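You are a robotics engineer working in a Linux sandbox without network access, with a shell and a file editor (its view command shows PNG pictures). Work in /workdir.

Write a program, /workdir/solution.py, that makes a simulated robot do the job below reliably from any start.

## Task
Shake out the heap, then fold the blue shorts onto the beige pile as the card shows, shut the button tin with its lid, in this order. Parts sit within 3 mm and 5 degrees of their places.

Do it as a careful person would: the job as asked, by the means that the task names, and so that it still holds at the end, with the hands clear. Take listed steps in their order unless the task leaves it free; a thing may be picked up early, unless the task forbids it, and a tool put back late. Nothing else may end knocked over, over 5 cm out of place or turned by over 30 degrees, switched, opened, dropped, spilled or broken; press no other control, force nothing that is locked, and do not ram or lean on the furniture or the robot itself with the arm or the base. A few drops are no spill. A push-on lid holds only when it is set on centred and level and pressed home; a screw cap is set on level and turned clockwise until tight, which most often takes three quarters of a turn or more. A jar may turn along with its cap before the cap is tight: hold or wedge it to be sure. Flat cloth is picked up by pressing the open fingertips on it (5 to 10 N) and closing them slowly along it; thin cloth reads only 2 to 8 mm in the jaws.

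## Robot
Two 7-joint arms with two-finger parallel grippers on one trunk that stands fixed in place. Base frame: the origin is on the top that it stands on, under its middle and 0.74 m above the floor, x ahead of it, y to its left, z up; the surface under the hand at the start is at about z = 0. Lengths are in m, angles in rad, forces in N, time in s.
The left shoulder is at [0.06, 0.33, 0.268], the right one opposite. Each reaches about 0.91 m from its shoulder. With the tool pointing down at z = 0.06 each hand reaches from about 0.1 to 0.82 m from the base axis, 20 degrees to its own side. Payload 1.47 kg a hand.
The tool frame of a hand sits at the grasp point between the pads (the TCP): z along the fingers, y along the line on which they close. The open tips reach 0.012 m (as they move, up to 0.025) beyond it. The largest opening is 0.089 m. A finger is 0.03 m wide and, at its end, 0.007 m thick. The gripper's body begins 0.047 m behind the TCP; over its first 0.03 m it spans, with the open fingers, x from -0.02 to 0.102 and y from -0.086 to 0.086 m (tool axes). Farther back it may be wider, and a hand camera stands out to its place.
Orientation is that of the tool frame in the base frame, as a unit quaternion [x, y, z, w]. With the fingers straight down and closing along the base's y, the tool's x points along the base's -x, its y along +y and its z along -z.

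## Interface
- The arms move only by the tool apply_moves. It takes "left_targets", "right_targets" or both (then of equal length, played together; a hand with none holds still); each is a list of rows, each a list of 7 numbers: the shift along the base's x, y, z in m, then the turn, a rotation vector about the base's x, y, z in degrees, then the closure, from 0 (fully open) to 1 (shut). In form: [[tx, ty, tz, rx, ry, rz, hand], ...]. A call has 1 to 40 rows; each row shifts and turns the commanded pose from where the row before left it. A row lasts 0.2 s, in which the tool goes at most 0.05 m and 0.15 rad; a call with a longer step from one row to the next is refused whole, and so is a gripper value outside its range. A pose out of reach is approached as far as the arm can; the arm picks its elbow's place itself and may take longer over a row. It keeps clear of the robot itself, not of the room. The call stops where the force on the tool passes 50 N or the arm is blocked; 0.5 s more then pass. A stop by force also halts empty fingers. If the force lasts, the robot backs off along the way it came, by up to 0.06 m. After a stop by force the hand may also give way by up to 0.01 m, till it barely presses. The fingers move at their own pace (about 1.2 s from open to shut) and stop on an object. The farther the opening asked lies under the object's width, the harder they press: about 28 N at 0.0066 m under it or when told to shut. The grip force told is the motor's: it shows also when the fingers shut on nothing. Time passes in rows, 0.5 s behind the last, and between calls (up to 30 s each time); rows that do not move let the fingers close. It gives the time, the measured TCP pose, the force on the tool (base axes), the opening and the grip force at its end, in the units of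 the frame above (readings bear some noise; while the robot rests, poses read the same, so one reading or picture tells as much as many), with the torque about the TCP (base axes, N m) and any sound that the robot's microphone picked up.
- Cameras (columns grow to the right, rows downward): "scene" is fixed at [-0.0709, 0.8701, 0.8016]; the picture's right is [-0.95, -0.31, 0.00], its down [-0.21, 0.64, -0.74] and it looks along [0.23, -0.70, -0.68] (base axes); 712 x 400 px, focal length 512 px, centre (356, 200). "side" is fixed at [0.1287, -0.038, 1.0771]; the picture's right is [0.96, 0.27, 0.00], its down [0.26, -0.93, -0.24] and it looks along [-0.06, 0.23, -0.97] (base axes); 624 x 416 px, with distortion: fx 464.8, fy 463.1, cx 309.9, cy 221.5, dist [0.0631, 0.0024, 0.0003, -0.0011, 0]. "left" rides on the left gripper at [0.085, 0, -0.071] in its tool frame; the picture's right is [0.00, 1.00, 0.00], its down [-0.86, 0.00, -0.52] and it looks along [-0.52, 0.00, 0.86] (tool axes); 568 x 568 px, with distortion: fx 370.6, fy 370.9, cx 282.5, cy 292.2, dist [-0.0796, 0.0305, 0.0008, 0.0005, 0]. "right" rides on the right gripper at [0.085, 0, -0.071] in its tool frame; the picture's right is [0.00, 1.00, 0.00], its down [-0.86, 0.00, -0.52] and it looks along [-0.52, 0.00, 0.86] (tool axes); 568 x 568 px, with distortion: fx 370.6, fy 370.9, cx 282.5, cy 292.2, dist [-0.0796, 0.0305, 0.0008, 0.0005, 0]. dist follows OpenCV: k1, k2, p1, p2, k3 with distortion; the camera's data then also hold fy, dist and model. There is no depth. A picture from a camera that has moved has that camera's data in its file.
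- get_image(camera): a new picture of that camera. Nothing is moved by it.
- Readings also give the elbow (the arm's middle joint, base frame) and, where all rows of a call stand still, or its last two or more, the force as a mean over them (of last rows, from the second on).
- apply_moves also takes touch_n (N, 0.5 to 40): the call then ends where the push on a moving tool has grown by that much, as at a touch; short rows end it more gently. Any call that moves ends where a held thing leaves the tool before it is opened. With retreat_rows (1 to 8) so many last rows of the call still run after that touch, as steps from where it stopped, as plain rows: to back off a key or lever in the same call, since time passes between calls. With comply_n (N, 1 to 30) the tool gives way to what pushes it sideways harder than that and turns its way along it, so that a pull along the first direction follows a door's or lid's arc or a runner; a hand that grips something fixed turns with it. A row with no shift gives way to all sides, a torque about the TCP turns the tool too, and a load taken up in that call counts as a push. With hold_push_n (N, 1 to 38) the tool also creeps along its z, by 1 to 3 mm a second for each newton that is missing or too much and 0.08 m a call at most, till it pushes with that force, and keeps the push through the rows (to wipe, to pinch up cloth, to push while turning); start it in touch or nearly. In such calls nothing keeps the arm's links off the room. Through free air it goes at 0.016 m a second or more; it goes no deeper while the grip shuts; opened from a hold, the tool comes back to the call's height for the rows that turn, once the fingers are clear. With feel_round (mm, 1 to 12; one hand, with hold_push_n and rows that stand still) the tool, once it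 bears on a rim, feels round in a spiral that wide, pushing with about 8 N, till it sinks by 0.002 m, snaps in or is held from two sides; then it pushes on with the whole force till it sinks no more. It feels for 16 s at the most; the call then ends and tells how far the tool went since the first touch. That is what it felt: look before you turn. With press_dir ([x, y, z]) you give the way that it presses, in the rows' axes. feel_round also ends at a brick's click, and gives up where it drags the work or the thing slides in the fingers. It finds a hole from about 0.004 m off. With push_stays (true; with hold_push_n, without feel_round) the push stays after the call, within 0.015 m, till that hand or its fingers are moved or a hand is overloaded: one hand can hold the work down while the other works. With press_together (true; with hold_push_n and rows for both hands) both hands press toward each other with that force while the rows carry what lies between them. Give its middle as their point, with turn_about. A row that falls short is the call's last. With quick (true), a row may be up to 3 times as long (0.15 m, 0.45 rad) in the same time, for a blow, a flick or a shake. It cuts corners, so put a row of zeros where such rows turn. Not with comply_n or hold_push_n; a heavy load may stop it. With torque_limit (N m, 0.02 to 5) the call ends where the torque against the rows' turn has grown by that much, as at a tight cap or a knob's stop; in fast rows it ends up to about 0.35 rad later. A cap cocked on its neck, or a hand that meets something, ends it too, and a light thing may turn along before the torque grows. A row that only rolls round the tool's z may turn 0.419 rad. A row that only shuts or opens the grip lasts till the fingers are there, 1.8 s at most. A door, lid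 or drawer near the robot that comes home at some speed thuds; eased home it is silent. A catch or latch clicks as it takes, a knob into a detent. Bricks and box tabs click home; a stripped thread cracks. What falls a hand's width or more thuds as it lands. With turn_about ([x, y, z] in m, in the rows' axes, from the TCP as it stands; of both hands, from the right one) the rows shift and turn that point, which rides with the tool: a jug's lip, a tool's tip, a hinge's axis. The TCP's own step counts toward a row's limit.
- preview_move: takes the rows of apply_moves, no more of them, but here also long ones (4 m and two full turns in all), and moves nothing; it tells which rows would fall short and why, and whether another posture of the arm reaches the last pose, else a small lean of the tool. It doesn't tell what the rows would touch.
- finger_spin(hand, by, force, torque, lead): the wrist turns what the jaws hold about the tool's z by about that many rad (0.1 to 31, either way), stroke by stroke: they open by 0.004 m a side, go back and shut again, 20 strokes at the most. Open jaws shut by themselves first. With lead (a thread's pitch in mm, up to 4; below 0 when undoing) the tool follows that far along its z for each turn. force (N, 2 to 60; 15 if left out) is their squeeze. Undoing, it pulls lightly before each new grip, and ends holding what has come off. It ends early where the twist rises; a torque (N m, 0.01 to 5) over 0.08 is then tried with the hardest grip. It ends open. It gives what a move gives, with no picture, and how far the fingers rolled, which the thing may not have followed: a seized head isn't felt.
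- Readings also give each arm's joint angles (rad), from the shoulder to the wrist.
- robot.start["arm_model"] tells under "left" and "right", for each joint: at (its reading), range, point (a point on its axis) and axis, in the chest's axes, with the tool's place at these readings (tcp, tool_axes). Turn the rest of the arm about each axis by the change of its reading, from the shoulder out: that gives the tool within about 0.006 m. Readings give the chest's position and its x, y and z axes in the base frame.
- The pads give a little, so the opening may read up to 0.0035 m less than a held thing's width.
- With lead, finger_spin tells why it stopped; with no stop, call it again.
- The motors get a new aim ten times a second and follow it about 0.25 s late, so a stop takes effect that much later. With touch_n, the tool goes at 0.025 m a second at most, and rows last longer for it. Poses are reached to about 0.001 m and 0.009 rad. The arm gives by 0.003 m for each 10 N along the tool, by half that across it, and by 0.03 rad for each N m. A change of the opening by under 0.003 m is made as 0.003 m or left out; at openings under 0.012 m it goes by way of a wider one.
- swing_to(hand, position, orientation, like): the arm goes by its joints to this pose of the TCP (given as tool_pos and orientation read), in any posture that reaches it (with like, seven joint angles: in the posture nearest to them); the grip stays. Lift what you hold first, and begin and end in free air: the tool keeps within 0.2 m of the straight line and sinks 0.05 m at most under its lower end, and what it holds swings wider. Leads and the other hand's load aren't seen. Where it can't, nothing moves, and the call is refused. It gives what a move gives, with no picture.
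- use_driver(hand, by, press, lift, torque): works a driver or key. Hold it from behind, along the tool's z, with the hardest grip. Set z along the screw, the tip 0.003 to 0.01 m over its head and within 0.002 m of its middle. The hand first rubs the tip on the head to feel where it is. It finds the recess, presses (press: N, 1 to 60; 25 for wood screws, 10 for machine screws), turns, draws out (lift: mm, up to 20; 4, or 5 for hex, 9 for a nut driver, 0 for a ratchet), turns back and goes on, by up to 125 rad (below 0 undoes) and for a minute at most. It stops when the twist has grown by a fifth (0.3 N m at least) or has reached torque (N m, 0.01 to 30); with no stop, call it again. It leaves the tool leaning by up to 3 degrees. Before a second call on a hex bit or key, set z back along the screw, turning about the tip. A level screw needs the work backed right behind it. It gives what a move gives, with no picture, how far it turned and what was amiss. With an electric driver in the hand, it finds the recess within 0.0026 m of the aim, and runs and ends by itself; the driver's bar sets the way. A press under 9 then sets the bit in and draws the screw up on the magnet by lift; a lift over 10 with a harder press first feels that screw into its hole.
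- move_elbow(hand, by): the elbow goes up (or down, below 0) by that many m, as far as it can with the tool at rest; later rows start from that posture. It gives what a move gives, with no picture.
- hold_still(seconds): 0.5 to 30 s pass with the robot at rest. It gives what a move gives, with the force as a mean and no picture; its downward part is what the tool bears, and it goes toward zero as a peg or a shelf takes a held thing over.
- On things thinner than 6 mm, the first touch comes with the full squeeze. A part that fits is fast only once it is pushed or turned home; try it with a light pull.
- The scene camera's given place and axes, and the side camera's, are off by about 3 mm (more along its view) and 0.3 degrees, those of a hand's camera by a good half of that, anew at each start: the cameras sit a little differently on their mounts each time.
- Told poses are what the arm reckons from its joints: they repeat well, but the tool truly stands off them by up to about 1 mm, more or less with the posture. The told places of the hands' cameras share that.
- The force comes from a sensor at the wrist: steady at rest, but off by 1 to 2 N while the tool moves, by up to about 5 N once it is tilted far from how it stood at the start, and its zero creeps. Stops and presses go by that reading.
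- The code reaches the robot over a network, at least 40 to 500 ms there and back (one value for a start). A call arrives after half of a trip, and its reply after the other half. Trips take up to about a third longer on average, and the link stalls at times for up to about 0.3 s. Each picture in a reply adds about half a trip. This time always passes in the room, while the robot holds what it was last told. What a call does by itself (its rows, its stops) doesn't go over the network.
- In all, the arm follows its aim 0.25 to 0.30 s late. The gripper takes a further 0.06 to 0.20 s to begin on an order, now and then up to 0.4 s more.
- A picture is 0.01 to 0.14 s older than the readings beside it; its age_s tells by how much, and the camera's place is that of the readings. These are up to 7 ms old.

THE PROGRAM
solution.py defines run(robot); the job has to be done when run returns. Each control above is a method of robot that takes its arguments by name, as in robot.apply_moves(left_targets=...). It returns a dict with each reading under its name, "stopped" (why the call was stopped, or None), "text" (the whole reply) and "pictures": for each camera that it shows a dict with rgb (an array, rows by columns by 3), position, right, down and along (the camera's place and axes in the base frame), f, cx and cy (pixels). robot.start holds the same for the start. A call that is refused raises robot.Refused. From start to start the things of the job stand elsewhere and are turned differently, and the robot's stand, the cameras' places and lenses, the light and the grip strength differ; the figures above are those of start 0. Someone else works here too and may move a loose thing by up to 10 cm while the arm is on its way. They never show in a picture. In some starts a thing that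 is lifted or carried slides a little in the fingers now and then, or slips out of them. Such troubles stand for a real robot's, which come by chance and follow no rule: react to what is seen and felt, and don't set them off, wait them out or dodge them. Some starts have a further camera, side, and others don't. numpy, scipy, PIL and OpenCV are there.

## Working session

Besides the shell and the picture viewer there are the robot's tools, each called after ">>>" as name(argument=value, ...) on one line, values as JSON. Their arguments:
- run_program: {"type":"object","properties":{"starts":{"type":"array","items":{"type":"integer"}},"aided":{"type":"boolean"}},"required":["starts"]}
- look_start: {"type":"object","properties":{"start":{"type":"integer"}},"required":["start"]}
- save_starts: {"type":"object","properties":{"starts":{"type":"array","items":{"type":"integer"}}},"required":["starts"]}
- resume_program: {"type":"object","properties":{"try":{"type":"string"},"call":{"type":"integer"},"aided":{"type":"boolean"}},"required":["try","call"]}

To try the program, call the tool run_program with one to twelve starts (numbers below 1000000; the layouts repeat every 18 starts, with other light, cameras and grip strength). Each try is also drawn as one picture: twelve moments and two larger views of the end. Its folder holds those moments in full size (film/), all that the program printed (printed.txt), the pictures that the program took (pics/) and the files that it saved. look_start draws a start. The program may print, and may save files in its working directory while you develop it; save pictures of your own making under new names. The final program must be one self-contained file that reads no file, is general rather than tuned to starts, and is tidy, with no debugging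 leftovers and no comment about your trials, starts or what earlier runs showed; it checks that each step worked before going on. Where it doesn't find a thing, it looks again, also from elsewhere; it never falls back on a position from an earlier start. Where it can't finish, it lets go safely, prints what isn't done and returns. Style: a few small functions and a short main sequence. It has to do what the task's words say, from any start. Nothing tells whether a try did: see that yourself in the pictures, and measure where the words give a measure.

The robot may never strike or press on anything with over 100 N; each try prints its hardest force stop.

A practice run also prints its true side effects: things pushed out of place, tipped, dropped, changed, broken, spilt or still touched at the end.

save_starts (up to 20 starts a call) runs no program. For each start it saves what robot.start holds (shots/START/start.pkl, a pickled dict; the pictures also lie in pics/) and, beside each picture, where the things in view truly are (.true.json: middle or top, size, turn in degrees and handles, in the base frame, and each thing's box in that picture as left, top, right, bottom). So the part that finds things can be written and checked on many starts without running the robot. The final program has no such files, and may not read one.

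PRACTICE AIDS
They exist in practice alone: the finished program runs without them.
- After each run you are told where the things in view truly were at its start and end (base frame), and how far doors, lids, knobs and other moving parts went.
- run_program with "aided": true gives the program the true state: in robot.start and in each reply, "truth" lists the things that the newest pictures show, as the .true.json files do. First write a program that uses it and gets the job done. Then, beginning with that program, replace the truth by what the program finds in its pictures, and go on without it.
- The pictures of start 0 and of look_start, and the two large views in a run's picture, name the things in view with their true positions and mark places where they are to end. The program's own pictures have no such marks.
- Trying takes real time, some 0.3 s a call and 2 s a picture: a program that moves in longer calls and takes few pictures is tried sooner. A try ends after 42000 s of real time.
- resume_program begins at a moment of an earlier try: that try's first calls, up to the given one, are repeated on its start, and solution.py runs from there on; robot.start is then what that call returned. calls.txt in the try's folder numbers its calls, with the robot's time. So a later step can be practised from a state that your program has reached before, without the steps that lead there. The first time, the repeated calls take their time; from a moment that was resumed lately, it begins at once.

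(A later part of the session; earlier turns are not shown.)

```bash
cd /workdir; ls; cat main.py
```

```text
band.py
base.py
core.py
crop.py
crop2.py
dbg.py
dev.py
dl.sh
dry.py
dry2.py
dual.py
e.py
e_kin.py
e_lid.py
fake.py
fake1.py
fin.py
hangs.py
kin.py
lg.py
lib.py
log.txt
main.py
mk.py
mock.py
mont.py
old
ov.py
pics
pile.py
pn.py
qs.py
res10.py
runs
seg.py
shots
solution.py
start0
sur
t.py
t2.py
tips.py
tr.py
v
"""Shakes out the blue shorts, folds them onto the pile and shuts the button tin."""
from collections import namedtuple

import cv2
import numpy as np
from scipy import ndimage
from scipy.spatial.transform import Rotation as Rot

HANDS = ("left", "right")
SIDE = {"left": 1, "right": -1}
OTHER = {"left": "right", "right": "left"}
SHOULDER = {h: np.array([0.06, 0.33 * s, 0.268]) for h, s in SIDE.items()}
FULL = 0.089
TIPS = 0.024
TABLE_EDGE, LAY_Y = 0.485, -0.02
BAND_GRIPS, BAND_LEAN = {"left": 0.16, "right": 0.025}, {"left": 20, "right": 0}
PILE_TOP, BOARD_TOP = 0.04, 0.01
HANG_AT, HANG_TOP = np.array([0.35, 0.05]), 0.84
VIEW_TURNS = (100, 75, 50)

# Outlines as (down from the waist, out from the centre line).
HALF = np.array([[0, 0], [0, 0.185], [0.04, 0.185], [0.15, 0.228], [0.28, 0.258], [0.465, 0.29], [0.465, 0.07], [0.28, 0]])
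FOLDED = np.array([[0, 0], [0, 0.19], [0.04, 0.19], [0.075, 0.205], [0.075, 0.30], [0.24, 0.29], [0.27, 0.278], [0.27, 0]])
PILE_BOX = np.array([[-0.003, -0.002], [0.274, 0.308]])
BOARD = np.array([[-0.02, -0.01], [-0.02, 0.335], [0.285, 0.335], [0.285, -0.01]])

CELL = 0.002
GX, GY = np.meshgrid(np.arange(0.0, 0.62, CELL), np.arange(-0.66, 0.66, CELL), indexing="ij")
GRID = np.stack([GX, GY], -1)

P = dict(lays=[dict(tilt=8, skew=0, hem=0.08, over=0.02)], arc=(0.12, 0.19), redo=False)

# Where and how the fingertips close on lying cloth.
Grip = namedtuple("Grip", "at yaw gap lean", defaults=(np.zeros(2),))
# Round things, with the mix of red, green and blue in which they stand out from what lies round them.
Disc = namedtuple("Disc", "name radius top mix least")
LID, TIN = Disc("lid", 0.0275, 0.025, (-1, 2, 0), 0.75), Disc("tin", 0.024, 0.036, (1, -2, 1), 0.38)
SHUT = LID._replace(top=0.04)


class Trouble(Exception):
    """A step did not work."""


def note(*args, **more):
    pass


# ---------------------------------------------------------------- geometry

def unit(v):
    return np.asarray(v, float) / (np.linalg.norm(v) + 1e-12)


def heading(deg):
    return np.array([np.cos(np.radians(deg)), np.sin(np.radians(deg))])


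def bearing(v):
    return np.degrees(np.arctan2(v[1], v[0]))


class Frame:
    """Axes on the table: the first points down the garment from its waist, the second to the left."""

    def __init__(self, origin, angle):
        self.origin, self.angle = np.asarray(origin, float), angle
        self.axes = np.array([heading(angle), heading(angle + 90)])

    def at(self, down, out):
        return self.origin + np.array([down, out]) @ self.axes

    def local(self, points):
        return (points - self.origin) @ self.axes.T

    def mask(self, outline):
        cells = (self.origin + outline @ self.axes - GRID[0, 0]) / CELL
        return cv2.fillPoly(np.zeros(GX.shape, np.uint8), [np.round(cells[:, ::-1]).astype(np.int32)], 1) > 0


# ---------------------------------------------------------------- arms

def attitude(hand, state):
    """Tool orientation for a state (x, y, z, yaw, lean x, lean y, opening), leaned further if out of reach."""
    upright = Rot.from_euler("z", state[3], degrees=True) * Rot.from_quat([1, 0, 0, 0])
    arm = state[:3] - SHOULDER[hand]

    def leaned(extra):
        lean = np.radians(state[4:6] + extra * unit(arm[:2]))
        return Rot.from_rotvec([lean[1], -lean[0], 0]) * upright

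    def span(extra):
        along = leaned(extra).apply([0, 0, 1])
        back = arm - 0.247 * along
        axial = back @ along
        return np.hypot(axial, np.sqrt(max(back @ back - axial ** 2, 0)) - 0.076)

    extra = 0.0
    while span(extra) > 0.625 and extra < 110:
        extra += 1.0
    while extra <= 0 and span(extra) < 0.135 and extra > -45:
        extra -= 1.0
    return leaned(extra)


class Arms:
    """Both hands, moved along straight lines between states."""

    def __init__(self, robot):
        self.robot, self.now = robot, robot.start
        self.state, self.sent, self.pile = {}, {}, None

    def tcp(self, hand):
        return np.array(self.now[hand + "_tool_pos"], float)

    def width(self, hand):
        return self.now[hand + "_gripper_width"]

    def holds(self, hand):
        return self.state[hand][6] == 0 and self.width(hand) > 0.0005

    def picture(self, camera):
        return self.robot.get_image(camera=camera)["pictures"][camera]

    def sync(self, hand):
        self.state[hand][:3] = self.tcp(hand)
        self.sent[hand] = (self.tcp(hand), Rot.from_quat(self.now[hand + "_orientation"]))

    def swing(self, hand, at, yaw, lean, gap):
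        state = np.array([*at, yaw, *lean, gap], float)
        azimuth = np.radians(bearing(state[:2] - SHOULDER[hand][:2])) * -SIDE[hand]
        try:
            self.now = self.robot.swing_to(hand=hand, position=state[:3].tolist(), like=[azimuth, -0.5, 0, 1.8, 0, 1.2, 0],
                                           orientation=attitude(hand, state).as_quat().tolist())
        except self.robot.Refused:
            return self.move({hand: dict(at=state)}, speed=0.08)
        self.state[hand] = state
        self.sync(hand)

    def goal(self, hand, at=(), z=None, up=0.0, yaw=None, lean=None, gap=None):
        s = self.state[hand].copy()
        s[:len(at)] = at
        for part, value in ((2, z), (3, yaw), (slice(4, 6), lean), (6, gap)):
            if value is not None:
                s[part] = value
        s[2] += up
        return s

    def rows(self, goals, speed, count):
        """Rows that take the hands from their states to these goals together."""
        turn = 0.14 if speed <= 0.05 else 0.3
        while True:
            rows, ends = {h: [] for h in goals}, {}
            for h, goal in goals.items():
                pos, rot = self.sent[h]
                off = (attitude(h, self.state[h]).inv() * rot).as_rotvec()
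                for share in np.arange(1, count + 1) / count:
                    s = self.state[h] + (goal - self.state[h]) * share
                    r = attitude(h, s) * Rot.from_rotvec(off * (1 - share))
                    rows[h].append([*(s[:3] - pos), *(r * rot.inv()).as_rotvec(degrees=True), np.clip(1 - s[6] / FULL, 0, 1)])
                    pos, rot = s[:3], r
                ends[h] = (pos, rot)
            steps = np.concatenate(list(rows.values()))
            over = max(np.linalg.norm(steps[:, :3], axis=1).max() / speed,
                       np.radians(np.linalg.norm(steps[:, 3:6], axis=1).max()) / turn)
            if over <= 1 or count > 200:
                self.state.update(goals)
                self.sent.update(ends)
                return rows
            count = max(count + 1, int(count * min(over, 2)))

    def move(self, *legs, speed=0.045, **options):
        """Each leg maps hands to changes (at, z, up, yaw, lean, gap) and may set speed or rows. True if all was done."""
        hands = [h for h in HANDS if any(h in leg for leg in legs)]
        rows = {h: [] for h in hands}
        for leg in legs:
            goals = {h: self.goal(h, **leg.get(h, {})) for h in hands}
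            if leg.get("speed", speed) > 0.05:
                options["quick"] = True
            for h, more in self.rows(goals, leg.get("speed", speed), leg.get("rows", 1)).items():
                rows[h] += more
        for first in range(0, len(rows[hands[0]]), 40):
            targets = {h + "_targets": np.array(rows[h][first:first + 40]).tolist() for h in hands}
            self.now = self.robot.apply_moves(**targets, **options)
            if self.now["stopped"]:
                break
        short = max(np.linalg.norm(self.tcp(h) - self.sent[h][0]) for h in hands) > 0.008
        note("move", arms=self, hands=hands)
        if short or self.now["stopped"] or "hold_push_n" in options:
            for h in hands:
                self.sync(h)
        return not (short or self.now["stopped"])

    def carry(self, holders, *legs, **options):
        """A move after which these hands must still hold cloth."""
        done = self.move(*legs, **options)
        if not all(self.holds(h) for h in holders):
            raise Trouble("the cloth is not in the fingers")
        return done


def overhead(hand, x, y, height=0.5):
    """Goal at which the hand's camera looks straight down on (x, y)."""
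    yaw = bearing(np.array([x, y]) - SHOULDER[hand][:2]) * 0.5
    return dict(at=[*(np.array([x, y]) - 0.036 * heading(yaw)), height - 0.105], yaw=yaw, lean=31 * heading(yaw), gap=FULL)


def sideways(hand, target, back, z, turn=90, lean=40):
    """Goal at which the open hand points in at target from its own side, with its camera underneath."""
    yaw = turn * SIDE[hand]
    return dict(at=[*(target[:2] + back * heading(yaw)), z], yaw=yaw, lean=-lean * heading(yaw), gap=FULL)


def viewpoint(hand, turn=VIEW_TURNS[0]):
    return sideways(hand, HANG_AT, 0.22, 0.14, turn, 50)


def tips_at(hand, place, z, yaw, lean=(0, 0), **more):
    """Goal that has the ends of the fingers at this place and height."""
    along = attitude(hand, np.array([*place, z + TIPS, yaw, *lean])).apply([0, 0, 1])
    return dict(at=np.array([*place, z]) - TIPS * along, yaw=yaw, lean=lean, **more)


def shake(hands, times, depth=0.09):
    return [{**{h: dict(up=s * depth) for h in hands}, "speed": 0.14} for _ in range(times) for s in (-1, 0, 1, 0)]


# ---------------------------------------------------------------- pictures

def project(pic, points):
    d = np.asarray(points, float) - pic["position"]
    depth = np.maximum(d @ pic["along"], 1e-3)
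    x, y = d @ pic["right"] / depth, d @ pic["down"] / depth
    k1, k2, p1, p2, k3 = pic.get("dist", np.zeros(5))
    r = np.minimum(x * x + y * y, 2.0)
    s = 1 + k1 * r + k2 * r * r + k3 * r ** 3
    x, y = x * s + 2 * p1 * x * y + p2 * (r + 2 * x * x), y * s + p1 * (r + 2 * y * y) + 2 * p2 * x * y
    return np.stack([pic["cx"] + pic["f"] * x, pic["cy"] + pic.get("fy", pic["f"]) * y], -1)


def sample(pic, image, points):
    uv = project(pic, points).astype(np.float32)
    return cv2.remap(image, uv[..., 0], uv[..., 1], cv2.INTER_LINEAR)


def unhidden(pic):
    """Pixels of a hand's picture that its open fingers leave free."""
    rows, cols = np.indices(pic["rgb"].shape[:2])
    x, y = (cols - pic["cx"]) / pic["f"], (rows - pic["cy"]) / pic["f"]
    return (((abs(x) < 0.34) | (y < 0.12)) & (y < 0.68)).astype(np.float32)


def blue(pic, least):
    rgb = cv2.GaussianBlur(pic["rgb"].astype(np.float32), (0, 0), 0.8)
    tint = (rgb[..., 2] - rgb[..., 0]) / (rgb[..., 2] + rgb[..., 0] + 10)
    return ((tint > least) & (rgb.min(2) < 215) & ((tint > 0) | (rgb.max(2) < 150))).astype(np.float32)


def largest(mask):
    labels, count = ndimage.label(mask)
    return labels == 1 + np.argmax(np.bincount(labels.ravel())[1:]) if count else mask


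def plane(z):
    return np.dstack([GX, GY, np.broadcast_to(z, GX.shape)])


def find_pile(pic):
    """The pile's frame, with the origin at the right end of its waistband."""
    rgb = cv2.GaussianBlur(sample(pic, pic["rgb"], plane(PILE_TOP)).astype(np.float32), (0, 0), 0.8) + 5
    r, g, b = np.log(rgb).transpose(2, 0, 1)
    olive = (g - r > -0.29) & (g - r < -0.06) & (b - g < -0.27) & (r > 4) & (r < 5.5)
    core = largest(ndimage.binary_erosion(olive, iterations=15))
    if not core.any():
        return None
    alike = (abs(g - r - np.median((g - r)[core])) < 0.055) & (abs(r - np.median(r[core]) + 0.1) < 0.28)
    mask = ndimage.binary_fill_holes(largest(ndimage.binary_opening(alike, iterations=3)))
    rim = GRID[mask & ~ndimage.binary_erosion(mask)]

    def on_edges(angle):
        reach = Frame([0, 0], angle).local(rim) * [1, -1]
        return np.exp(-((reach - np.percentile(reach, 94, axis=0)) / 0.002) ** 2).sum()

    turned = Frame([0, 0], max(np.arange(-30, 30, 0.25), key=on_edges))
    down, out = turned.local(rim).T
    far, right = np.percentile(down, 94) + CELL / 2, np.percentile(out, 6) - CELL / 2
    if not (0.24 < far - np.percentile(down, 5) < 0.31 and 0.24 < np.percentile(out, 99) - right < 0.36):
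        return None
    return Frame(turned.at(far - FOLDED[:, 0].max(), right), turned.angle)


def ground(pile):
    """Height of what cloth would lie on, over the grid."""
    return np.maximum(BOARD_TOP * pile.mask(BOARD), PILE_TOP * pile.mask(FOLDED))


def cloth_map(pics, pile, thickness=0.005):
    """Where the shorts lie; each cell is taken from the nearest camera that sees it."""
    points = plane(ndimage.gaussian_filter(ground(pile), 5) + thickness)
    cloth, nearest = np.zeros(GX.shape, bool), np.full(GX.shape, np.inf)
    for pic in pics:
        far = np.linalg.norm(GRID - pic["position"][:2], axis=2)
        better = (sample(pic, unhidden(pic), points) > 0.5) & (far < nearest)
        cloth[better], nearest[better] = sample(pic, blue(pic, -0.05), points)[better] > 0.5, far[better]
    cloth &= np.hypot(GX, GY) > 0.09
    return ndimage.binary_fill_holes(largest(ndimage.binary_opening(cloth, iterations=2)))


def lower_edge(pic, empty):
    """Height below which the camera sees no hanging cloth, over the grid; empty is the same view without it."""
    eye = np.asarray(pic["position"])
    bearings = bearing(HANG_AT - eye[:2]) + np.arange(-28, 28, 0.25)
    slopes = np.arange(0.03, -0.5, -0.004)
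    rays = np.stack(np.broadcast_arrays(*heading(bearings), slopes[:, None]), -1)
    now, before = (np.log(sample(pic, cv2.GaussianBlur(p["rgb"].astype(np.float32), (0, 0), 1.2), eye + rays) + 8) for p in (pic, empty))
    change = now - before
    change -= np.median(change[-30:], axis=(0, 1))
    cloth = (change[..., 2] - change[..., 0] > 0.3) | (change[..., 0] < -0.65)
    labels = ndimage.label(ndimage.binary_opening(cloth, iterations=2))[0]
    hanging = (labels > 0) & np.isin(labels, labels[slopes > -0.12]) & (np.bincount(labels.ravel())[labels] > 100)
    edge = np.where(hanging, slopes[:, None], 0.5).min(0)
    towards = (np.degrees(np.arctan2(GY - eye[1], GX - eye[0])) - bearings[0] + 90) % 360 - 90 + bearings[0]
    return eye[2] + np.linalg.norm(GRID - eye[:2], axis=2) * np.interp(towards, bearings, edge, 0.5, 0.5)


def lowest_tip(pics, empties):
    """The lowest end of the hanging cloth, from views round it."""
    bottom = ndimage.gaussian_filter(np.max([lower_edge(*pair) for pair in zip(pics, empties)], axis=0), 1.5)
    bottom[np.linalg.norm(GRID - HANG_AT, axis=2) > 0.15] = 1
    low = np.unravel_index(bottom.argmin(), bottom.shape)
    eye = np.asarray(pics[1]["position"])
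    slope = (bottom - eye[2]) / (np.linalg.norm(GRID - eye[:2], axis=2) + 1e-3)
    labels = ndimage.label((slope < slope[low] + 0.025) & (np.linalg.norm(GRID - GRID[low], axis=2) < 0.05))[0]
    lobe = labels == labels[low]
    return np.array([*GRID[lobe].mean(0), np.percentile(bottom[lobe], 25)])
< truncated lines 381-486 >
...:-1]
    arms.carry([holder], {holder: dict(z=length - 0.1), "speed": 0.08}, {"rows": 2}, {holder: dict(z=length + 0.08), "speed": 0.03})
    for _ in range(8):
        bottom = lower_edge(arms.picture(free), empties[0])[abs(np.linalg.norm(GRID - arms.tcp(free)[:2], axis=2) - 0.22) < CELL].min()
        note("hang", arms=arms, holder=holder, bottom=bottom)
        if 0.058 < bottom < 0.105:
            return lowest_tip(views(arms, free, VIEW_TURNS[::-1]), empties)
        step = 0.08 - np.clip(bottom, 0, 0.15)
        arms.carry([holder], {holder: dict(z=np.clip(arms.tcp(holder)[2] + step, 0.25, HANG_TOP)), "speed": 0.03})
    raise Trouble("the hanging shorts are not seen")


def take_lowest(arms, holder, length):
    """Grip the lowest tip with the free hand; tells how far it hung below the other."""
    free = OTHER[holder]
    for yaw in (60, 0, 110, 30):
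        tip = find_lowest(arms, holder, length, yaw)
        tip = note("tip", arms=arms, holder=holder, tip=tip) or tip
        length = arms.tcp(holder)[2] - tip[2]

        def jaws(back, z):
            return {**sideways(free, np.array(tip), back, z, 90, 68), "gap": 0.07}

        arms.carry([holder], {holder: dict(z=length + 0.155), free: jaws(0.14, 0.14), "speed": 0.03}, {free: jaws(0.008, 0.135)},
                   {free: jaws(0.008, 0.174), "speed": 0.025})
        note("before grip", arms=arms, free=free)
        arms.carry([holder], {free: dict(gap=0.0)})
        note("gripped", arms=arms, free=free)
        if arms.holds(free):
            return np.linalg.norm(arms.tcp(holder) - arms.tcp(free))
        arms.move({free: dict(gap=FULL)}, {free: viewpoint(free)})
    raise Trouble("the lowest tip was missed")


def hand_over(arms, giver, length):
    """Bring the lower hand up, and open the other once it is below."""
    taker, apart = OTHER[giver], max(0.22, 0.5 * length)

    def pair(z_giver, z_taker):
        return {h: dict(at=[HANG_AT[0], HANG_AT[1] + SIDE[h] * apart / 2, z], yaw=90 * SIDE[h], lean=[0, -35 * SIDE[h]])
                for h, z in ((giver, z_giver), (taker, z_taker))}

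    arms.carry([taker], pair(0.5, 0.5), pair(0.35, 0.35 + 0.6 * length), {giver: dict(gap=FULL)},
               {giver: sideways(giver, HANG_AT, 0.26, 0.3)}, speed=0.07)
    return taker


def lay_open(arms, y, length):
    """Shake the shorts by both hands, swing their lower edge in and draw them out on the table."""

    def pair(x, z, **more):
        return {**{h: dict(at=[x, y + SIDE[h] * 0.43 * length, z], yaw=90 * SIDE[h], lean=[0, 0]) for h in HANDS}, **more}

    arms.carry(HANDS, pair(0.33, 0.62, speed=0.07), *shake(HANDS, 3))
    note("spread", arms=arms)
    arms.carry(HANDS, pair(0.18, 0.535, rows=4), pair(0.18, 0.495), pair(0.19, 0.455), pair(0.22, 0.42),
               pair(0.38, 0.29), pair(0.54, 0.15), pair(0.595, 0.07), speed=0.05)
    note("laid held", arms=arms)


def open_shorts(cloth):
    """Frame of the shorts if they lie open."""
    points = GRID[cloth]
    right, left = (points[np.argmax(points @ [-1, 0.75 * side])] for side in (-1, 1))
    shorts = Frame((left + right) / 2, bearing(left - right) - 90)
    fit = overlap(cloth, shorts, np.vstack([HALF, HALF[::-1] * [1, -1]]), 0.26)
    good = fit > 0.85 and abs(shorts.angle) < 15
    good = note("open", cloth=cloth, frame=shorts, fit=fit, waist=np.linalg.norm(left - right), good=good) or good
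    return shorts if good else None


def shake_out(arms, pile, y, holder):
    """Go from lowest tip to lowest tip until the hands have both outer hem corners and the shorts come to lie open."""
    length, ready = 0.56, False
    for _ in range(12):
        length = take_lowest(arms, holder, length)
        if not (ready and length > 0.6):
            holder, length, ready = hand_over(arms, holder, length), 0.68, True
            continue
        lay_open(arms, y, length)
        arms.carry(["right"], {"left": dict(gap=FULL)}, {"left": dict(up=0.2), "speed": 0.07})
        cloth = survey(arms, pile, y, hands=["left"])
        shorts = open_shorts(cloth)
        if shorts:
            return shorts, shorts.local(GRID[cloth])
        note("again", arms=arms)
        arms.carry(["right"], {"left": sideways("left", HANG_AT, 0.26, 0.3), "right": dict(at=[0.5, y - 0.2, 0.3])}, speed=0.07)
        holder, length, ready = "right", 0.68, False
    raise Trouble("the shorts do not come open")


def fold_legs(arms, pile, shorts, local):
    """Lay the right half on the left one, by its waist corner and the hem corner that the right hand still holds."""
    right, left = (edge_at(local, 0.025, side) for side in (-1, 1))
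    arms.now = arms.robot.move_elbow(hand="right", by=0.1)
    note("move", arms=arms, hands=["right"])
    pinch(arms, pile, {"left": Grip(shorts.at(0.02, right + 0.008), shorts.angle, 0.04)})
    starts = {h: shorts.local(arms.tcp(h)[:2]) for h in HANDS}
    ends = {"left": np.array([0.02, left - 0.03]), "right": np.array([0.41, left + 0.08])}
    ends["right"][0] -= max(shorts.at(*ends["right"])[0] - 0.59, 0)

    def swept(turn):
        share = (1 - np.cos(np.radians(turn))) / 2
        return {h: dict(at=[*shorts.at(*(starts[h] + share * (ends[h] - starts[h]))),
                            TIPS + 0.02 + PILE_TOP * (1 - turn / 180) + arc * np.sin(np.radians(turn))],
                        lean=[0, -25 * min(turn / 30, 1) * (h == "left")]) for h, arc in zip(HANDS, P["arc"])}

    arms.carry(HANDS, *[swept(turn) for turn in (20, 45, 70, 90, 110, 135, 160, 180)])
    note("leg held", arms=arms)
    arms.move({"left": {}, "rows": 5}, hold_push_n=5, push_stays=True)
    arms.move({"right": dict(gap=FULL)}, {"right": dict(up=0.15), "speed": 0.07})


def waistband(cloth):
    """Frame of the doubled shorts, with the origin at the folded end of their waistband."""
    points = GRID[cloth]
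    corner = points[np.argmax(points @ [-1, -1])]
    rough = Frame(corner, 0).local(points)
    downs = np.arange(0.04, 0.19, 0.02)
    slope, offset = np.polyfit(downs, [edge_at(rough, down, -1) for down in downs], 1)
    shorts = Frame(corner + [0, offset], np.degrees(np.arctan(slope)))
    local = shorts.local(points)
    shorts = Frame(shorts.at(np.percentile(local[(local[:, 1] > 0.01) & (local[:, 1] < 0.08), 0], 1), 0), shorts.angle)
    note("doubled", cloth=cloth, frame=shorts)
    if abs(shorts.angle) > 25:
        raise Trouble("the legs do not lie on each other")
    return shorts


def band_grip(hand, shorts, edge=0.0):
    """Grip across the upper edge of the doubled waistband, at one of its ends."""
    return Grip(shorts.at(edge + 0.013, BAND_GRIPS[hand]), shorts.angle + 90 * SIDE[hand], 0.055, -BAND_LEAN[hand] * shorts.axes[1])


def take_waistband(arms, pile, y):
    """Pinch both ends of the doubled waistband, one hand holding it meanwhile."""
    shorts = waistband(survey(arms, pile, y, hands=["right"]))
    pinch(arms, pile, {"right": band_grip("right", shorts)}, thickness=0.01, force=8)
    edge = shorts.local(arms.tcp("left")[:2])[0] - 0.02
    arms.move({"left": dict(up=0.014)}, {"left": dict(gap=0.04)})
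    arms.move({"left": dict(at=arms.tcp("left") + [0, 0.02, 0.012]), "speed": 0.02}, {"left": dict(up=0.06)})
    note("released", arms=arms)
    pinch(arms, pile, {"left": band_grip("left", shorts, edge)}, thickness=0.01, force=8)
    return shorts


def band_pair(frame, z, tilt=0.0, lean=0.0, **more):
    """Goals of both hands that hold the waistband, its middle over the frame's origin and its left end lower."""
    across, lower = (BAND_GRIPS["left"] - BAND_GRIPS["right"]) / 2 * heading(tilt)
    return {**{h: tips_at(h, frame.at(0, s * across), z - s * lower, frame.angle + 90 * s, -BAND_LEAN[h] * frame.axes[1] - lean * frame.axes[0])
               for h, s in SIDE.items()}, **more}


def fold_onto_pile(arms, pile, shorts, tilt, skew, hem, over):
    """Shake the shorts by the waistband, set their hems on the pile, lay the legs to its far edge and the waist back over them."""
    middle, slant = np.mean(list(BAND_GRIPS.values())), np.tan(np.radians(tilt))

    def above(hanging, down, turn, lean=0.0, out=0.0, tilt=tilt, **more):
        frame = Frame(pile.at(down, middle + hanging * slant + out), pile.angle + turn)
        return band_pair(frame, PILE_TOP + hanging, tilt, lean, **more)

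    arms.carry(HANDS, band_pair(Frame(shorts.at(0.1, middle), shorts.angle), 0.22, 0, 15), band_pair(Frame([0.36, -0.1], 0), 0.6, tilt),
               *shake(HANDS, 3, 0.08), speed=0.07)
    note("band hang", arms=arms)
    wide = 0.19 * np.tan(np.radians(skew))
    arms.carry(HANDS, above(0.47, hem, -tilt - skew, out=wide, rows=12), {"rows": 5})
    note("over pile", arms=arms)
    arms.carry(HANDS, above(0.43, hem, -tilt - skew, out=wide), above(0.23, 0.27 + over, -tilt - skew), speed=0.03)
    note("legs laid", arms=arms)
    arms.carry(HANDS, above(0.2, 0.23, tilt), above(0.08, 0.09, tilt / 2, 30), above(0.022, 0.033, 0, 30, tilt=0, speed=0.02), speed=0.03)
    note("on pile", arms=arms)
    arms.move({h: dict(gap=0.05) for h in HANDS}, above(0.04, 0.02, 0, 30, tilt=0, speed=0.02), above(0.15, 0.08, 0, 15, tilt=0))


def check_fold(arms, pile):
    """Look whether the shorts cover the pile to its edges and stick out nowhere."""
    arms.move({"right": overhead("right", *pile.at(0.15, 0.15), 0.55), "left": overhead("left", 0.36, 0.15)}, speed=0.08)
    pic = arms.picture("right")
    cloth = largest(ndimage.binary_opening(sample(pic, blue(pic, -0.05), plane(PILE_TOP + 0.01)) > 0.5, iterations=2))
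    local = pile.local(GRID[cloth]) if cloth.any() else np.zeros((1, 2))
    off = np.array([local.min(0), local.max(0)]) - PILE_BOX
    fit = overlap(cloth, pile, FOLDED, 1)
    note("done", arms=arms, pile=pile, off=off, fit=fit)
    return cloth
    if P["redo"] and (max(abs(off).max(), abs(off[1] - off[0]).max()) > 0.022 or fit < 0.85):
        raise Trouble("the shorts do not lie neatly on the pile")


def regain(arms, pile):
    """Get the shorts into one hand, from wherever they are; tells which."""
    holders = [h for h in HANDS if arms.holds(h)]
    if len(holders) == 2:
        return hand_over(arms, min(HANDS, key=lambda h: arms.tcp(h)[2]), 0.2)
    arms.move({h: dict(gap=FULL) for h in HANDS if h not in holders}, {h: dict(z=max(arms.tcp(h)[2], 0.25)) for h in HANDS})
    return holders[0] if holders else take_heap(arms, pile)


def fold_shorts(arms):
    pile = arms.pile = arms.pile or locate_pile(arms)
    fold_legs(arms, pile, *shake_out(arms, pile, LAY_Y, regain(arms, pile)))
    finish(arms, pile)


def finish(arms, pile):
    shorts = take_waistband(arms, pile, LAY_Y)
    for n, lay in enumerate(P["lays"]):
        if n:
            shorts = waistband(cloth)
            pinch(arms, pile, {h: band_grip(h, shorts) for h in HANDS}, thickness=0.01, force=8)
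        fold_onto_pile(arms, pile, shorts, **lay)
        cloth = check_fold(arms, pile)


# ---------------------------------------------------------------- tin

def look_for(arms, disc, spot, height, yaw, reach):
    """Look down with the left hand, the spot a little ahead of what the fingers may hold."""
    goal = dict(at=[*(spot - 0.07 * heading(yaw)), height - 0.105], yaw=yaw, lean=31 * heading(yaw))
    arms.move({"left": goal}, speed=0.07)
    return find_disc(arms.picture("left"), disc, spot, reach)


def locate_disc(arms, disc):
    """Middle of a round thing, from two opposite views, in which the camera's errors cancel."""
    for x, y, yaw in ((0.30, 0.40, 70), (0.30, 0.54, -70), (0.36, 0.47, 0)):
        spot = look_for(arms, disc, np.array([x, y]), 0.42, yaw, 0.2)
        if spot is not None:
            first, second = (look_for(arms, disc, spot, 0.25, yaw, 0.05) for yaw in (-80, 100))
            if first is not None and second is not None and np.linalg.norm(first - second) < 0.015:
                return (first + second) / 2
    raise Trouble(f"the {disc.name} is not seen")


def lower_on(arms, spot, start, end):
    """Lower the upright left hand over a spot until it touches."""
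    arms.move({"left": dict(at=[*spot, 0.11], yaw=30, lean=[0, 0]), "speed": 0.07}, {"left": dict(z=start)})
    arms.move({"left": dict(z=end)}, touch_n=3)


def feel_top(arms, spot):
    arms.move({"left": dict(z=max(arms.tcp("left")[2], 0.1))}, {"left": dict(gap=0.02)})
    lower_on(arms, spot, 0.085, 0.03)
    return arms.tcp("left")[2] - TIPS


def take_lid(arms):
    lid = locate_disc(arms, LID)
    top = feel_top(arms, lid)
    note("lid top", arms=arms, top=top, at=lid)
    if top < 0.012:
        raise Trouble("the lid is not where it was seen")
    arms.move({"left": dict(up=0.015)})
    arms.move({"left": dict(gap=0.075)}, {"left": dict(z=top + 0.008)}, {"left": dict(gap=0.0)}, {"left": dict(z=0.12)})
    if abs(arms.width("left") - 2 * LID.radius) > 0.004:
        raise Trouble("the lid is not in the fingers")


def shut_tin(arms):
    if arms.holds("left"):
        let_go(arms)
    take_lid(arms)
    tin = locate_disc(arms, TIN)
    if not arms.holds("left"):
        raise Trouble("the lid has left the fingers")
    lower_on(arms, tin, 0.075, 0.04)
    note("lid set", arms=arms, at=tin)
    if arms.tcp("left")[2] < 0.043:
        raise Trouble("the tin is not under the lid")
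    arms.move({"left": dict(gap=0.075)})
    feel_top(arms, tin)
    arms.move({"left": {}, "rows": 5}, hold_push_n=25)
    top = arms.tcp("left")[2] - TIPS
    note("lid pressed", arms=arms, top=top, at=tin)
    arms.move({"left": dict(z=0.12)})
    if abs(top - SHUT.top) > 0.004 or look_for(arms, SHUT, tin, 0.3, 30, 0.008) is None:
        raise Trouble("the lid does not sit on the tin")


# ---------------------------------------------------------------- job

def let_go(arms):
    """Set down on the free middle of the table whatever the hands hold, and lift them clear."""
    for h in HANDS:
        if arms.holds(h):
            arms.move({h: dict(z=max(arms.tcp(h)[2], 0.2))}, {h: dict(at=[0.33, 0.12 + 0.13 * SIDE[h], 0.2], lean=[0, 0])}, {h: dict(z=0.07)})
            arms.move({h: dict(z=0.025)}, touch_n=3)
        arms.move({h: dict(gap=FULL)}, {h: dict(z=max(arms.tcp(h)[2], 0.25))})


def attempt(arms, step, times, until):
    """Do a step, and again where its checks fail, while there is time; tells what is amiss in the end."""
    for _ in range(times):
        try:
            return step(arms)
        except (Trouble, arms.robot.Refused) as trouble:
            amiss = str(trouble)
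            note("trouble", arms=arms, what=trouble)
        if arms.now["time"] > until:
            break
    return amiss


def run(robot):
    arms = Arms(robot)
    arms.swing("right", **overhead("right", 0.36, -0.36, 0.465))
    arms.swing("left", **overhead("left", 0.32, 0.2))
    for step, job, until in ((fold_shorts, "fold the shorts onto the pile", 900), (shut_tin, "shut the tin", 1400)):
        amiss = attempt(arms, step, 8, until)
        let_go(arms)
        if amiss:
            print(f"Not done: {job} ({amiss}).")
```

```bash
cd /workdir; sed -n 378,490p main.py; cat dev.py; cat mk.py
```

```text
def locate_pile(arms):
    for x, y, height in ((0.36, -0.36, 0.465), (0.34, -0.28, 0.55), (0.30, -0.40, 0.55)):
        arms.move({"right": overhead("right", x, y, height)}, speed=0.08)
        pile = find_pile(arms.picture("right"))
        if pile:
            return pile
    raise Trouble("the pile is not seen")


def survey(arms, pile, y, thickness=0.005, hands=HANDS):
    """Map of the shorts from the hands, held over the table beside y, or from one hand over it."""
    arms.move({h: overhead(h, 0.32, y + 0.17 * SIDE[h]) if len(hands) > 1 else overhead(h, 0.25, y, 0.56) for h in hands}, speed=0.08)
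    cloth = cloth_map([arms.picture(h) for h in hands], pile, thickness)
    if cloth.sum() * CELL ** 2 < 0.01:
        raise Trouble("the shorts are not seen")
    return cloth


def pinch(arms, pile, grips, thickness=0.006, force=6):
    """Press the open fingertips on the cloth and close them along it."""
    floor = ground(pile)
    under = {h: floor[np.linalg.norm(GRID - g.at, axis=2) < 0.025 + g.gap / 2] for h, g in grips.items()}
    z = {h: under[h].max() + thickness + 0.004 for h in grips}
    sink = max(z[h] - under[h].min() for h in grips)
    over = {h: tips_at(h, g.at, z[h] + 0.07, g.yaw, (g.lean[0], -20 * SIDE[h]), gap=g.gap) for h, g in grips.items()}
    arms.move({**over, "speed": 0.08}, {h: tips_at(h, g.at, z[h], g.yaw, g.lean) for h, g in grips.items()})
    if any(arms.tcp(h)[2] > z[h] + TIPS + 0.015 for h in grips):
        raise Trouble("the hand does not get to the cloth")
    still = {h: {} for h in grips}
    arms.carry(grips, {**still, "rows": int(sink / 0.0032) + 1}, {**{h: dict(gap=0.0) for h in grips}, "rows": 6}, still, hold_push_n=force)


def take_heap(arms, pile):
    """Pinch the shorts at a tip of their outline; tells which hand has them."""
    cloth = survey(arms, pile, 0.03, 0.02)
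    points = GRID[cloth & (GX > 0.15) & (GX < TABLE_EDGE - 0.02)]
    middle = points.mean(0)
    tip = points[np.argmax(np.linalg.norm(points - middle, axis=1))]
    inward = unit(points[np.linalg.norm(points - tip, axis=1) < 0.07].mean(0) - tip)
    spot = tip + 0.025 * inward
    hand = "left" if spot[1] > 0 else "right"
    if np.linalg.norm(spot - SHOULDER[hand][:2]) < 0.22:
        hand = OTHER[hand]
    arms.move({OTHER[hand]: overhead(OTHER[hand], 0.36, 0.42 * -SIDE[hand])}, speed=0.08)
    pinch(arms, pile, {hand: Grip(spot, (bearing(inward) + 90) % 180 - 90, 0.055)}, thickness=0.02)
    arms.carry([hand], {hand: dict(up=0.12)})
    return hand


def views(arms, hand, turns):
    pics = []
    for turn in turns:
        if pics:
            arms.move({hand: viewpoint(hand, turn)}, speed=0.08)
        pics.append(arms.picture(hand))
    return pics


def find_lowest(arms, holder, length, yaw):
    """Shake the shorts by one hand, calm them on the table and find their lowest tip above it."""
    free = OTHER[holder]
    level = dict(at=[*HANG_AT, HANG_TOP], yaw=yaw * SIDE[holder], lean=50 * unit(HANG_AT - SHOULDER[holder][:2]))
    arms.carry([holder], {holder: level, free: viewpoint(free), "speed": 0.07}, *shake([holder], 2))
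    empties = views(arms, free, VIEW_TURNS)[::-1]
    arms.carry([holder], {holder: dict(z=length - 0.1), "speed": 0.08}, {"rows": 2}, {holder: dict(z=length + 0.08), "speed": 0.03})
    for _ in range(8):
        bottom = lower_edge(arms.picture(free), empties[0])[abs(np.linalg.norm(GRID - arms.tcp(free)[:2], axis=2) - 0.22) < CELL].min()
        note("hang", arms=arms, holder=holder, bottom=bottom)
        if 0.058 < bottom < 0.105:
            return lowest_tip(views(arms, free, VIEW_TURNS[::-1]), empties)
        step = 0.08 - np.clip(bottom, 0, 0.15)
        arms.carry([holder], {holder: dict(z=np.clip(arms.tcp(holder)[2] + step, 0.25, HANG_TOP)), "speed": 0.03})
    raise Trouble("the hanging shorts are not seen")


def take_lowest(arms, holder, length):
    """Grip the lowest tip with the free hand; tells how far it hung below the other."""
    free = OTHER[holder]
    for yaw in (60, 0, 110, 30):
        tip = find_lowest(arms, holder, length, yaw)
        tip = note("tip", arms=arms, holder=holder, tip=tip) or tip
        length = arms.tcp(holder)[2] - tip[2]

        def jaws(back, z):
            return {**sideways(free, np.array(tip), back, z, 90, 68), "gap": 0.07}

        arms.carry([holder], {holder: dict(z=length + 0.155), free: jaws(0.14, 0.14), "speed": 0.03}, {free: jaws(0.008, 0.135)},
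                   {free: jaws(0.008, 0.174), "speed": 0.025})
        note("before grip", arms=arms, free=free)
        arms.carry([holder], {free: dict(gap=0.0)})
        note("gripped", arms=arms, free=free)
        if arms.holds(free):
            return np.linalg.norm(arms.tcp(holder) - arms.tcp(free))
        arms.move({free: dict(gap=FULL)}, {free: viewpoint(free)})
    raise Trouble("the lowest tip was missed")


def hand_over(arms, giver, length):
    """Bring the lower hand up, and open the other once it is below."""
    taker, apart = OTHER[giver], max(0.22, 0.5 * length)

    def pair(z_giver, z_taker):
        return {h: dict(at=[HANG_AT[0], HANG_AT[1] + SIDE[h] * apart / 2, z], yaw=90 * SIDE[h], lean=[0, -35 * SIDE[h]])
                for h, z in ((giver, z_giver), (taker, z_taker))}

    arms.carry([taker], pair(0.5, 0.5), pair(0.35, 0.35 + 0.6 * length), {giver: dict(gap=FULL)},
               {giver: sideways(giver, HANG_AT, 0.26, 0.3)}, speed=0.07)
    return taker


def lay_open(arms, y, length):
    """Shake the shorts by both hands, swing their lower edge in and draw them out on the table."""



# ================= development hooks
import time, traceback
T0 = time.time()
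LOG = open("log.txt", "w", buffering=1)
SEEN = {}


def log(*a):
    LOG.write(" ".join(str(x) for x in a).replace(", ", ",") + "\n")


def r3(v):
    return np.round(np.asarray(v, float), 3).tolist()


def _picture(self, camera):
    g = self.robot.get_image(camera=camera)
    SEEN.update({t["name"]: t for t in g.get("truth", [])})
    return g["pictures"][camera]


Arms.picture = _picture
_am = Arms.__init__


class Counted:
    def __init__(self, robot):
        self.r, self.n = robot, 0
        self.start, self.Refused = robot.start, robot.Refused

    def __getattr__(self, name):
        def call(**kw):
            self.n += 1
            return getattr(self.r, name)(**kw)
        return call


def true(arms, tag, cams=("scene",)):
    for c in cams:
        if c != "side" or P.get("has_side", c in arms.robot.start["pictures"]):
            arms.picture(c)
    t = SEEN.get("blue shorts")
    if t:
        log(f"#{arms.robot.n}", tag, "TRUE", t["own_corners"], "neck", t["neck"], "open", t["lies_open"], "top", t["top_z"],
            {k: v for k, v in t.items() if k not in ("own_corners", "neck", "lies_open", "top_z", "name", "centre", "box", "corners")} or "")
        return np.array(t["own_corners"])
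    log(f"#{arms.robot.n}", tag)


def note(tag, arms=None, **k):
    if tag == "move":
        L = arms.now
        out = f"  #{arms.robot.n} t{L['time']:.1f} r{time.time()-T0:.0f}"
        for h in k["hands"]:
            e = arms.tcp(h) - arms.sent[h][0]
            a = (Rot.from_quat(L[h + "_orientation"]) * arms.sent[h][1].inv()).magnitude()
            out += f" | {h[0]} {r3(arms.tcp(h))} w{1000*arms.width(h):.1f} F{L[h+'_ft_force']}"
            if np.linalg.norm(e) > 0.008 or a > 0.06:
                out += f" OFF {r3(e)} {a:.2f}"
            out += f" q{np.round(L[h+'_joint angles'],2).tolist()}"
        log(out, *[l[:260] for l in L["text"].split("\n") if not l.startswith(("left_", "right_", "chest", "time", "left joints", "right joints"))])
    elif tag == "disc":
        t = SEEN.get("red button tin" if k["disc"].name == "tin" else "button tin lid")
        log("#disc", k["disc"].name, f"{k['score']:.2f}", t and np.round(1000 * (np.array(k["at"]) - t["centre"][:2]), 1))
    elif tag.startswith("lid"):
        arms.picture("left")
        a, b = SEEN.get("red button tin"), SEEN.get("button tin lid")
        log("#" + tag, f"z {arms.tcp('left')[2]:.4f} at", np.round(k["at"], 4), "tin", a and a["centre"], "lid", b and b["centre"], b and b.get("tilt"))
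    elif tag == "hang":
        true(arms, f"hang {k['holder']} {r3(arms.tcp(k['holder']))} bottom {k['bottom']:.3f}", ())
    elif tag == "tip":
        tip = k["tip"]
        T = true(arms, f"tip {r3(tip)}", ())
        if T is not None and AID:
            d = np.linalg.norm(T - arms.tcp(k["holder"]), axis=1)
            want = T[1 - d[:2].argmin()] if d[:2].min() < 0.07 else T[T[:, 2].argmin()]
            if np.linalg.norm(want - tip) > 0.045 and want[2] < 0.14:
                log("AID tip", r3(want))
                return tuple(want - [0, 0, 0.012])
    elif tag in ("before grip", "gripped"):
        true(arms, tag + f" {r3(arms.tcp(k['free']))} w{1000*arms.width(k['free']):.1f}", (k["free"],))
    elif tag in ("open", "doubled"):
        T = true(ARMS[0], f"{tag} origin {r3(k['frame'].origin)} angle {k['frame'].angle:.1f} " + " ".join(f"{n}={v}" for n, v in k.items() if n not in ("cloth", "frame")), ())
        if tag == "open" and T is not None:
            SEEN["bottom"] = 0 if T[3, 1] > T[2, 1] else 1
            SEEN["before"] = None
            return AID and T[:2, 0].min() > 0.45 and T[2:, 0].max() < 0.3
        SEEN["before"] = T
    elif tag == "scooped":
        T = true(arms, f"scooped at {r3(k['at'])} w{1000*arms.width('left'):.1f} {1000*arms.width('right'):.1f} behind {k['left_behind']:.2f}")
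        if T is not None and SEEN.get("before") is not None:
            i, moved = SEEN["bottom"], np.linalg.norm(T - SEEN["before"], axis=1)
            log("HELD" if moved[i] > 0.03 else "MISSED", "bottom H", r3(moved[i]), "top H", r3(moved[1 - i]))
    elif tag in ("trouble", "again"):
        true(arms, f"{tag} {k.get('what')}")
        if arms.now["time"] > CAP and "lid" not in str(k.get("what")) and "tin" not in str(k.get("what")):
            raise SystemError("out of practice time")
    elif tag == "done":
        pile = k["pile"]
        T = true(arms, f"done pile {r3(pile.origin)} {pile.angle} off {np.round(1000*k['off']).astype(int).tolist()} fit {k['fit']:.3f}", ("right", "left", "scene"))
        if T is not None:
            log("#corners", np.round(1000 * np.c_[pile.local(T[:, :2]), T[:, 2]]).astype(int).tolist(), "top", SEEN["blue shorts"]["top_z"])
        if P.get("side"):
            arms.move({"right": sideways("right", pile.at(0.13, 0), 0.12, 0.1, 90, 45)}, speed=0.06)
            arms.picture("right")
    else:
        T = true(arms, tag + f" w{1000*arms.width('left'):.1f} {1000*arms.width('right'):.1f} " + " ".join(f"{n}={v}" for n, v in k.items()), ("scene", "side"))
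        if T is not None and tag in ("over pile", "legs laid", "on pile"):
            log("#corners", tag, np.round(1000 * np.c_[arms.pile.local(T[:, :2]), T[:, 2]]).astype(int).tolist())


ARMS, CAP = [], 125


def _init(self, robot):
    _am(self, robot)
    ARMS.append(self)


Arms.__init__ = _init
_run = run


def run(robot):
    key = round(robot.start["right_tool_pos"][2], 4)
    P.update(VARIANTS.get(key, {}))
    log(key, P)
    robot = Counted(robot)
    try:
        _run(robot)
        print("finished")
    except Exception as e:
        log(traceback.format_exc()[-600:])
        print("ended:", repr(e)[:200])
        for c in ("scene", "left", "right"):
            robot.get_image(camera=c)


AID = False
import sys,pickle
"""mk.py '{start: {...}}' : builds solution.py = main + dev + variants"""
V=eval(sys.argv[1]) if len(sys.argv)>1 else {}
keys={round(pickle.load(open(f'shots/{n}/start.pkl','rb'))['right_tool_pos'][2],4):v for n,v in V.items()}
assert len(keys)==len(V)
open('solution.py','w').write(open('main.py').read()+open('dev.py').read()+f'VARIANTS = {keys!r}\n'+(sys.argv[2] if len(sys.argv)>2 else ''))
```

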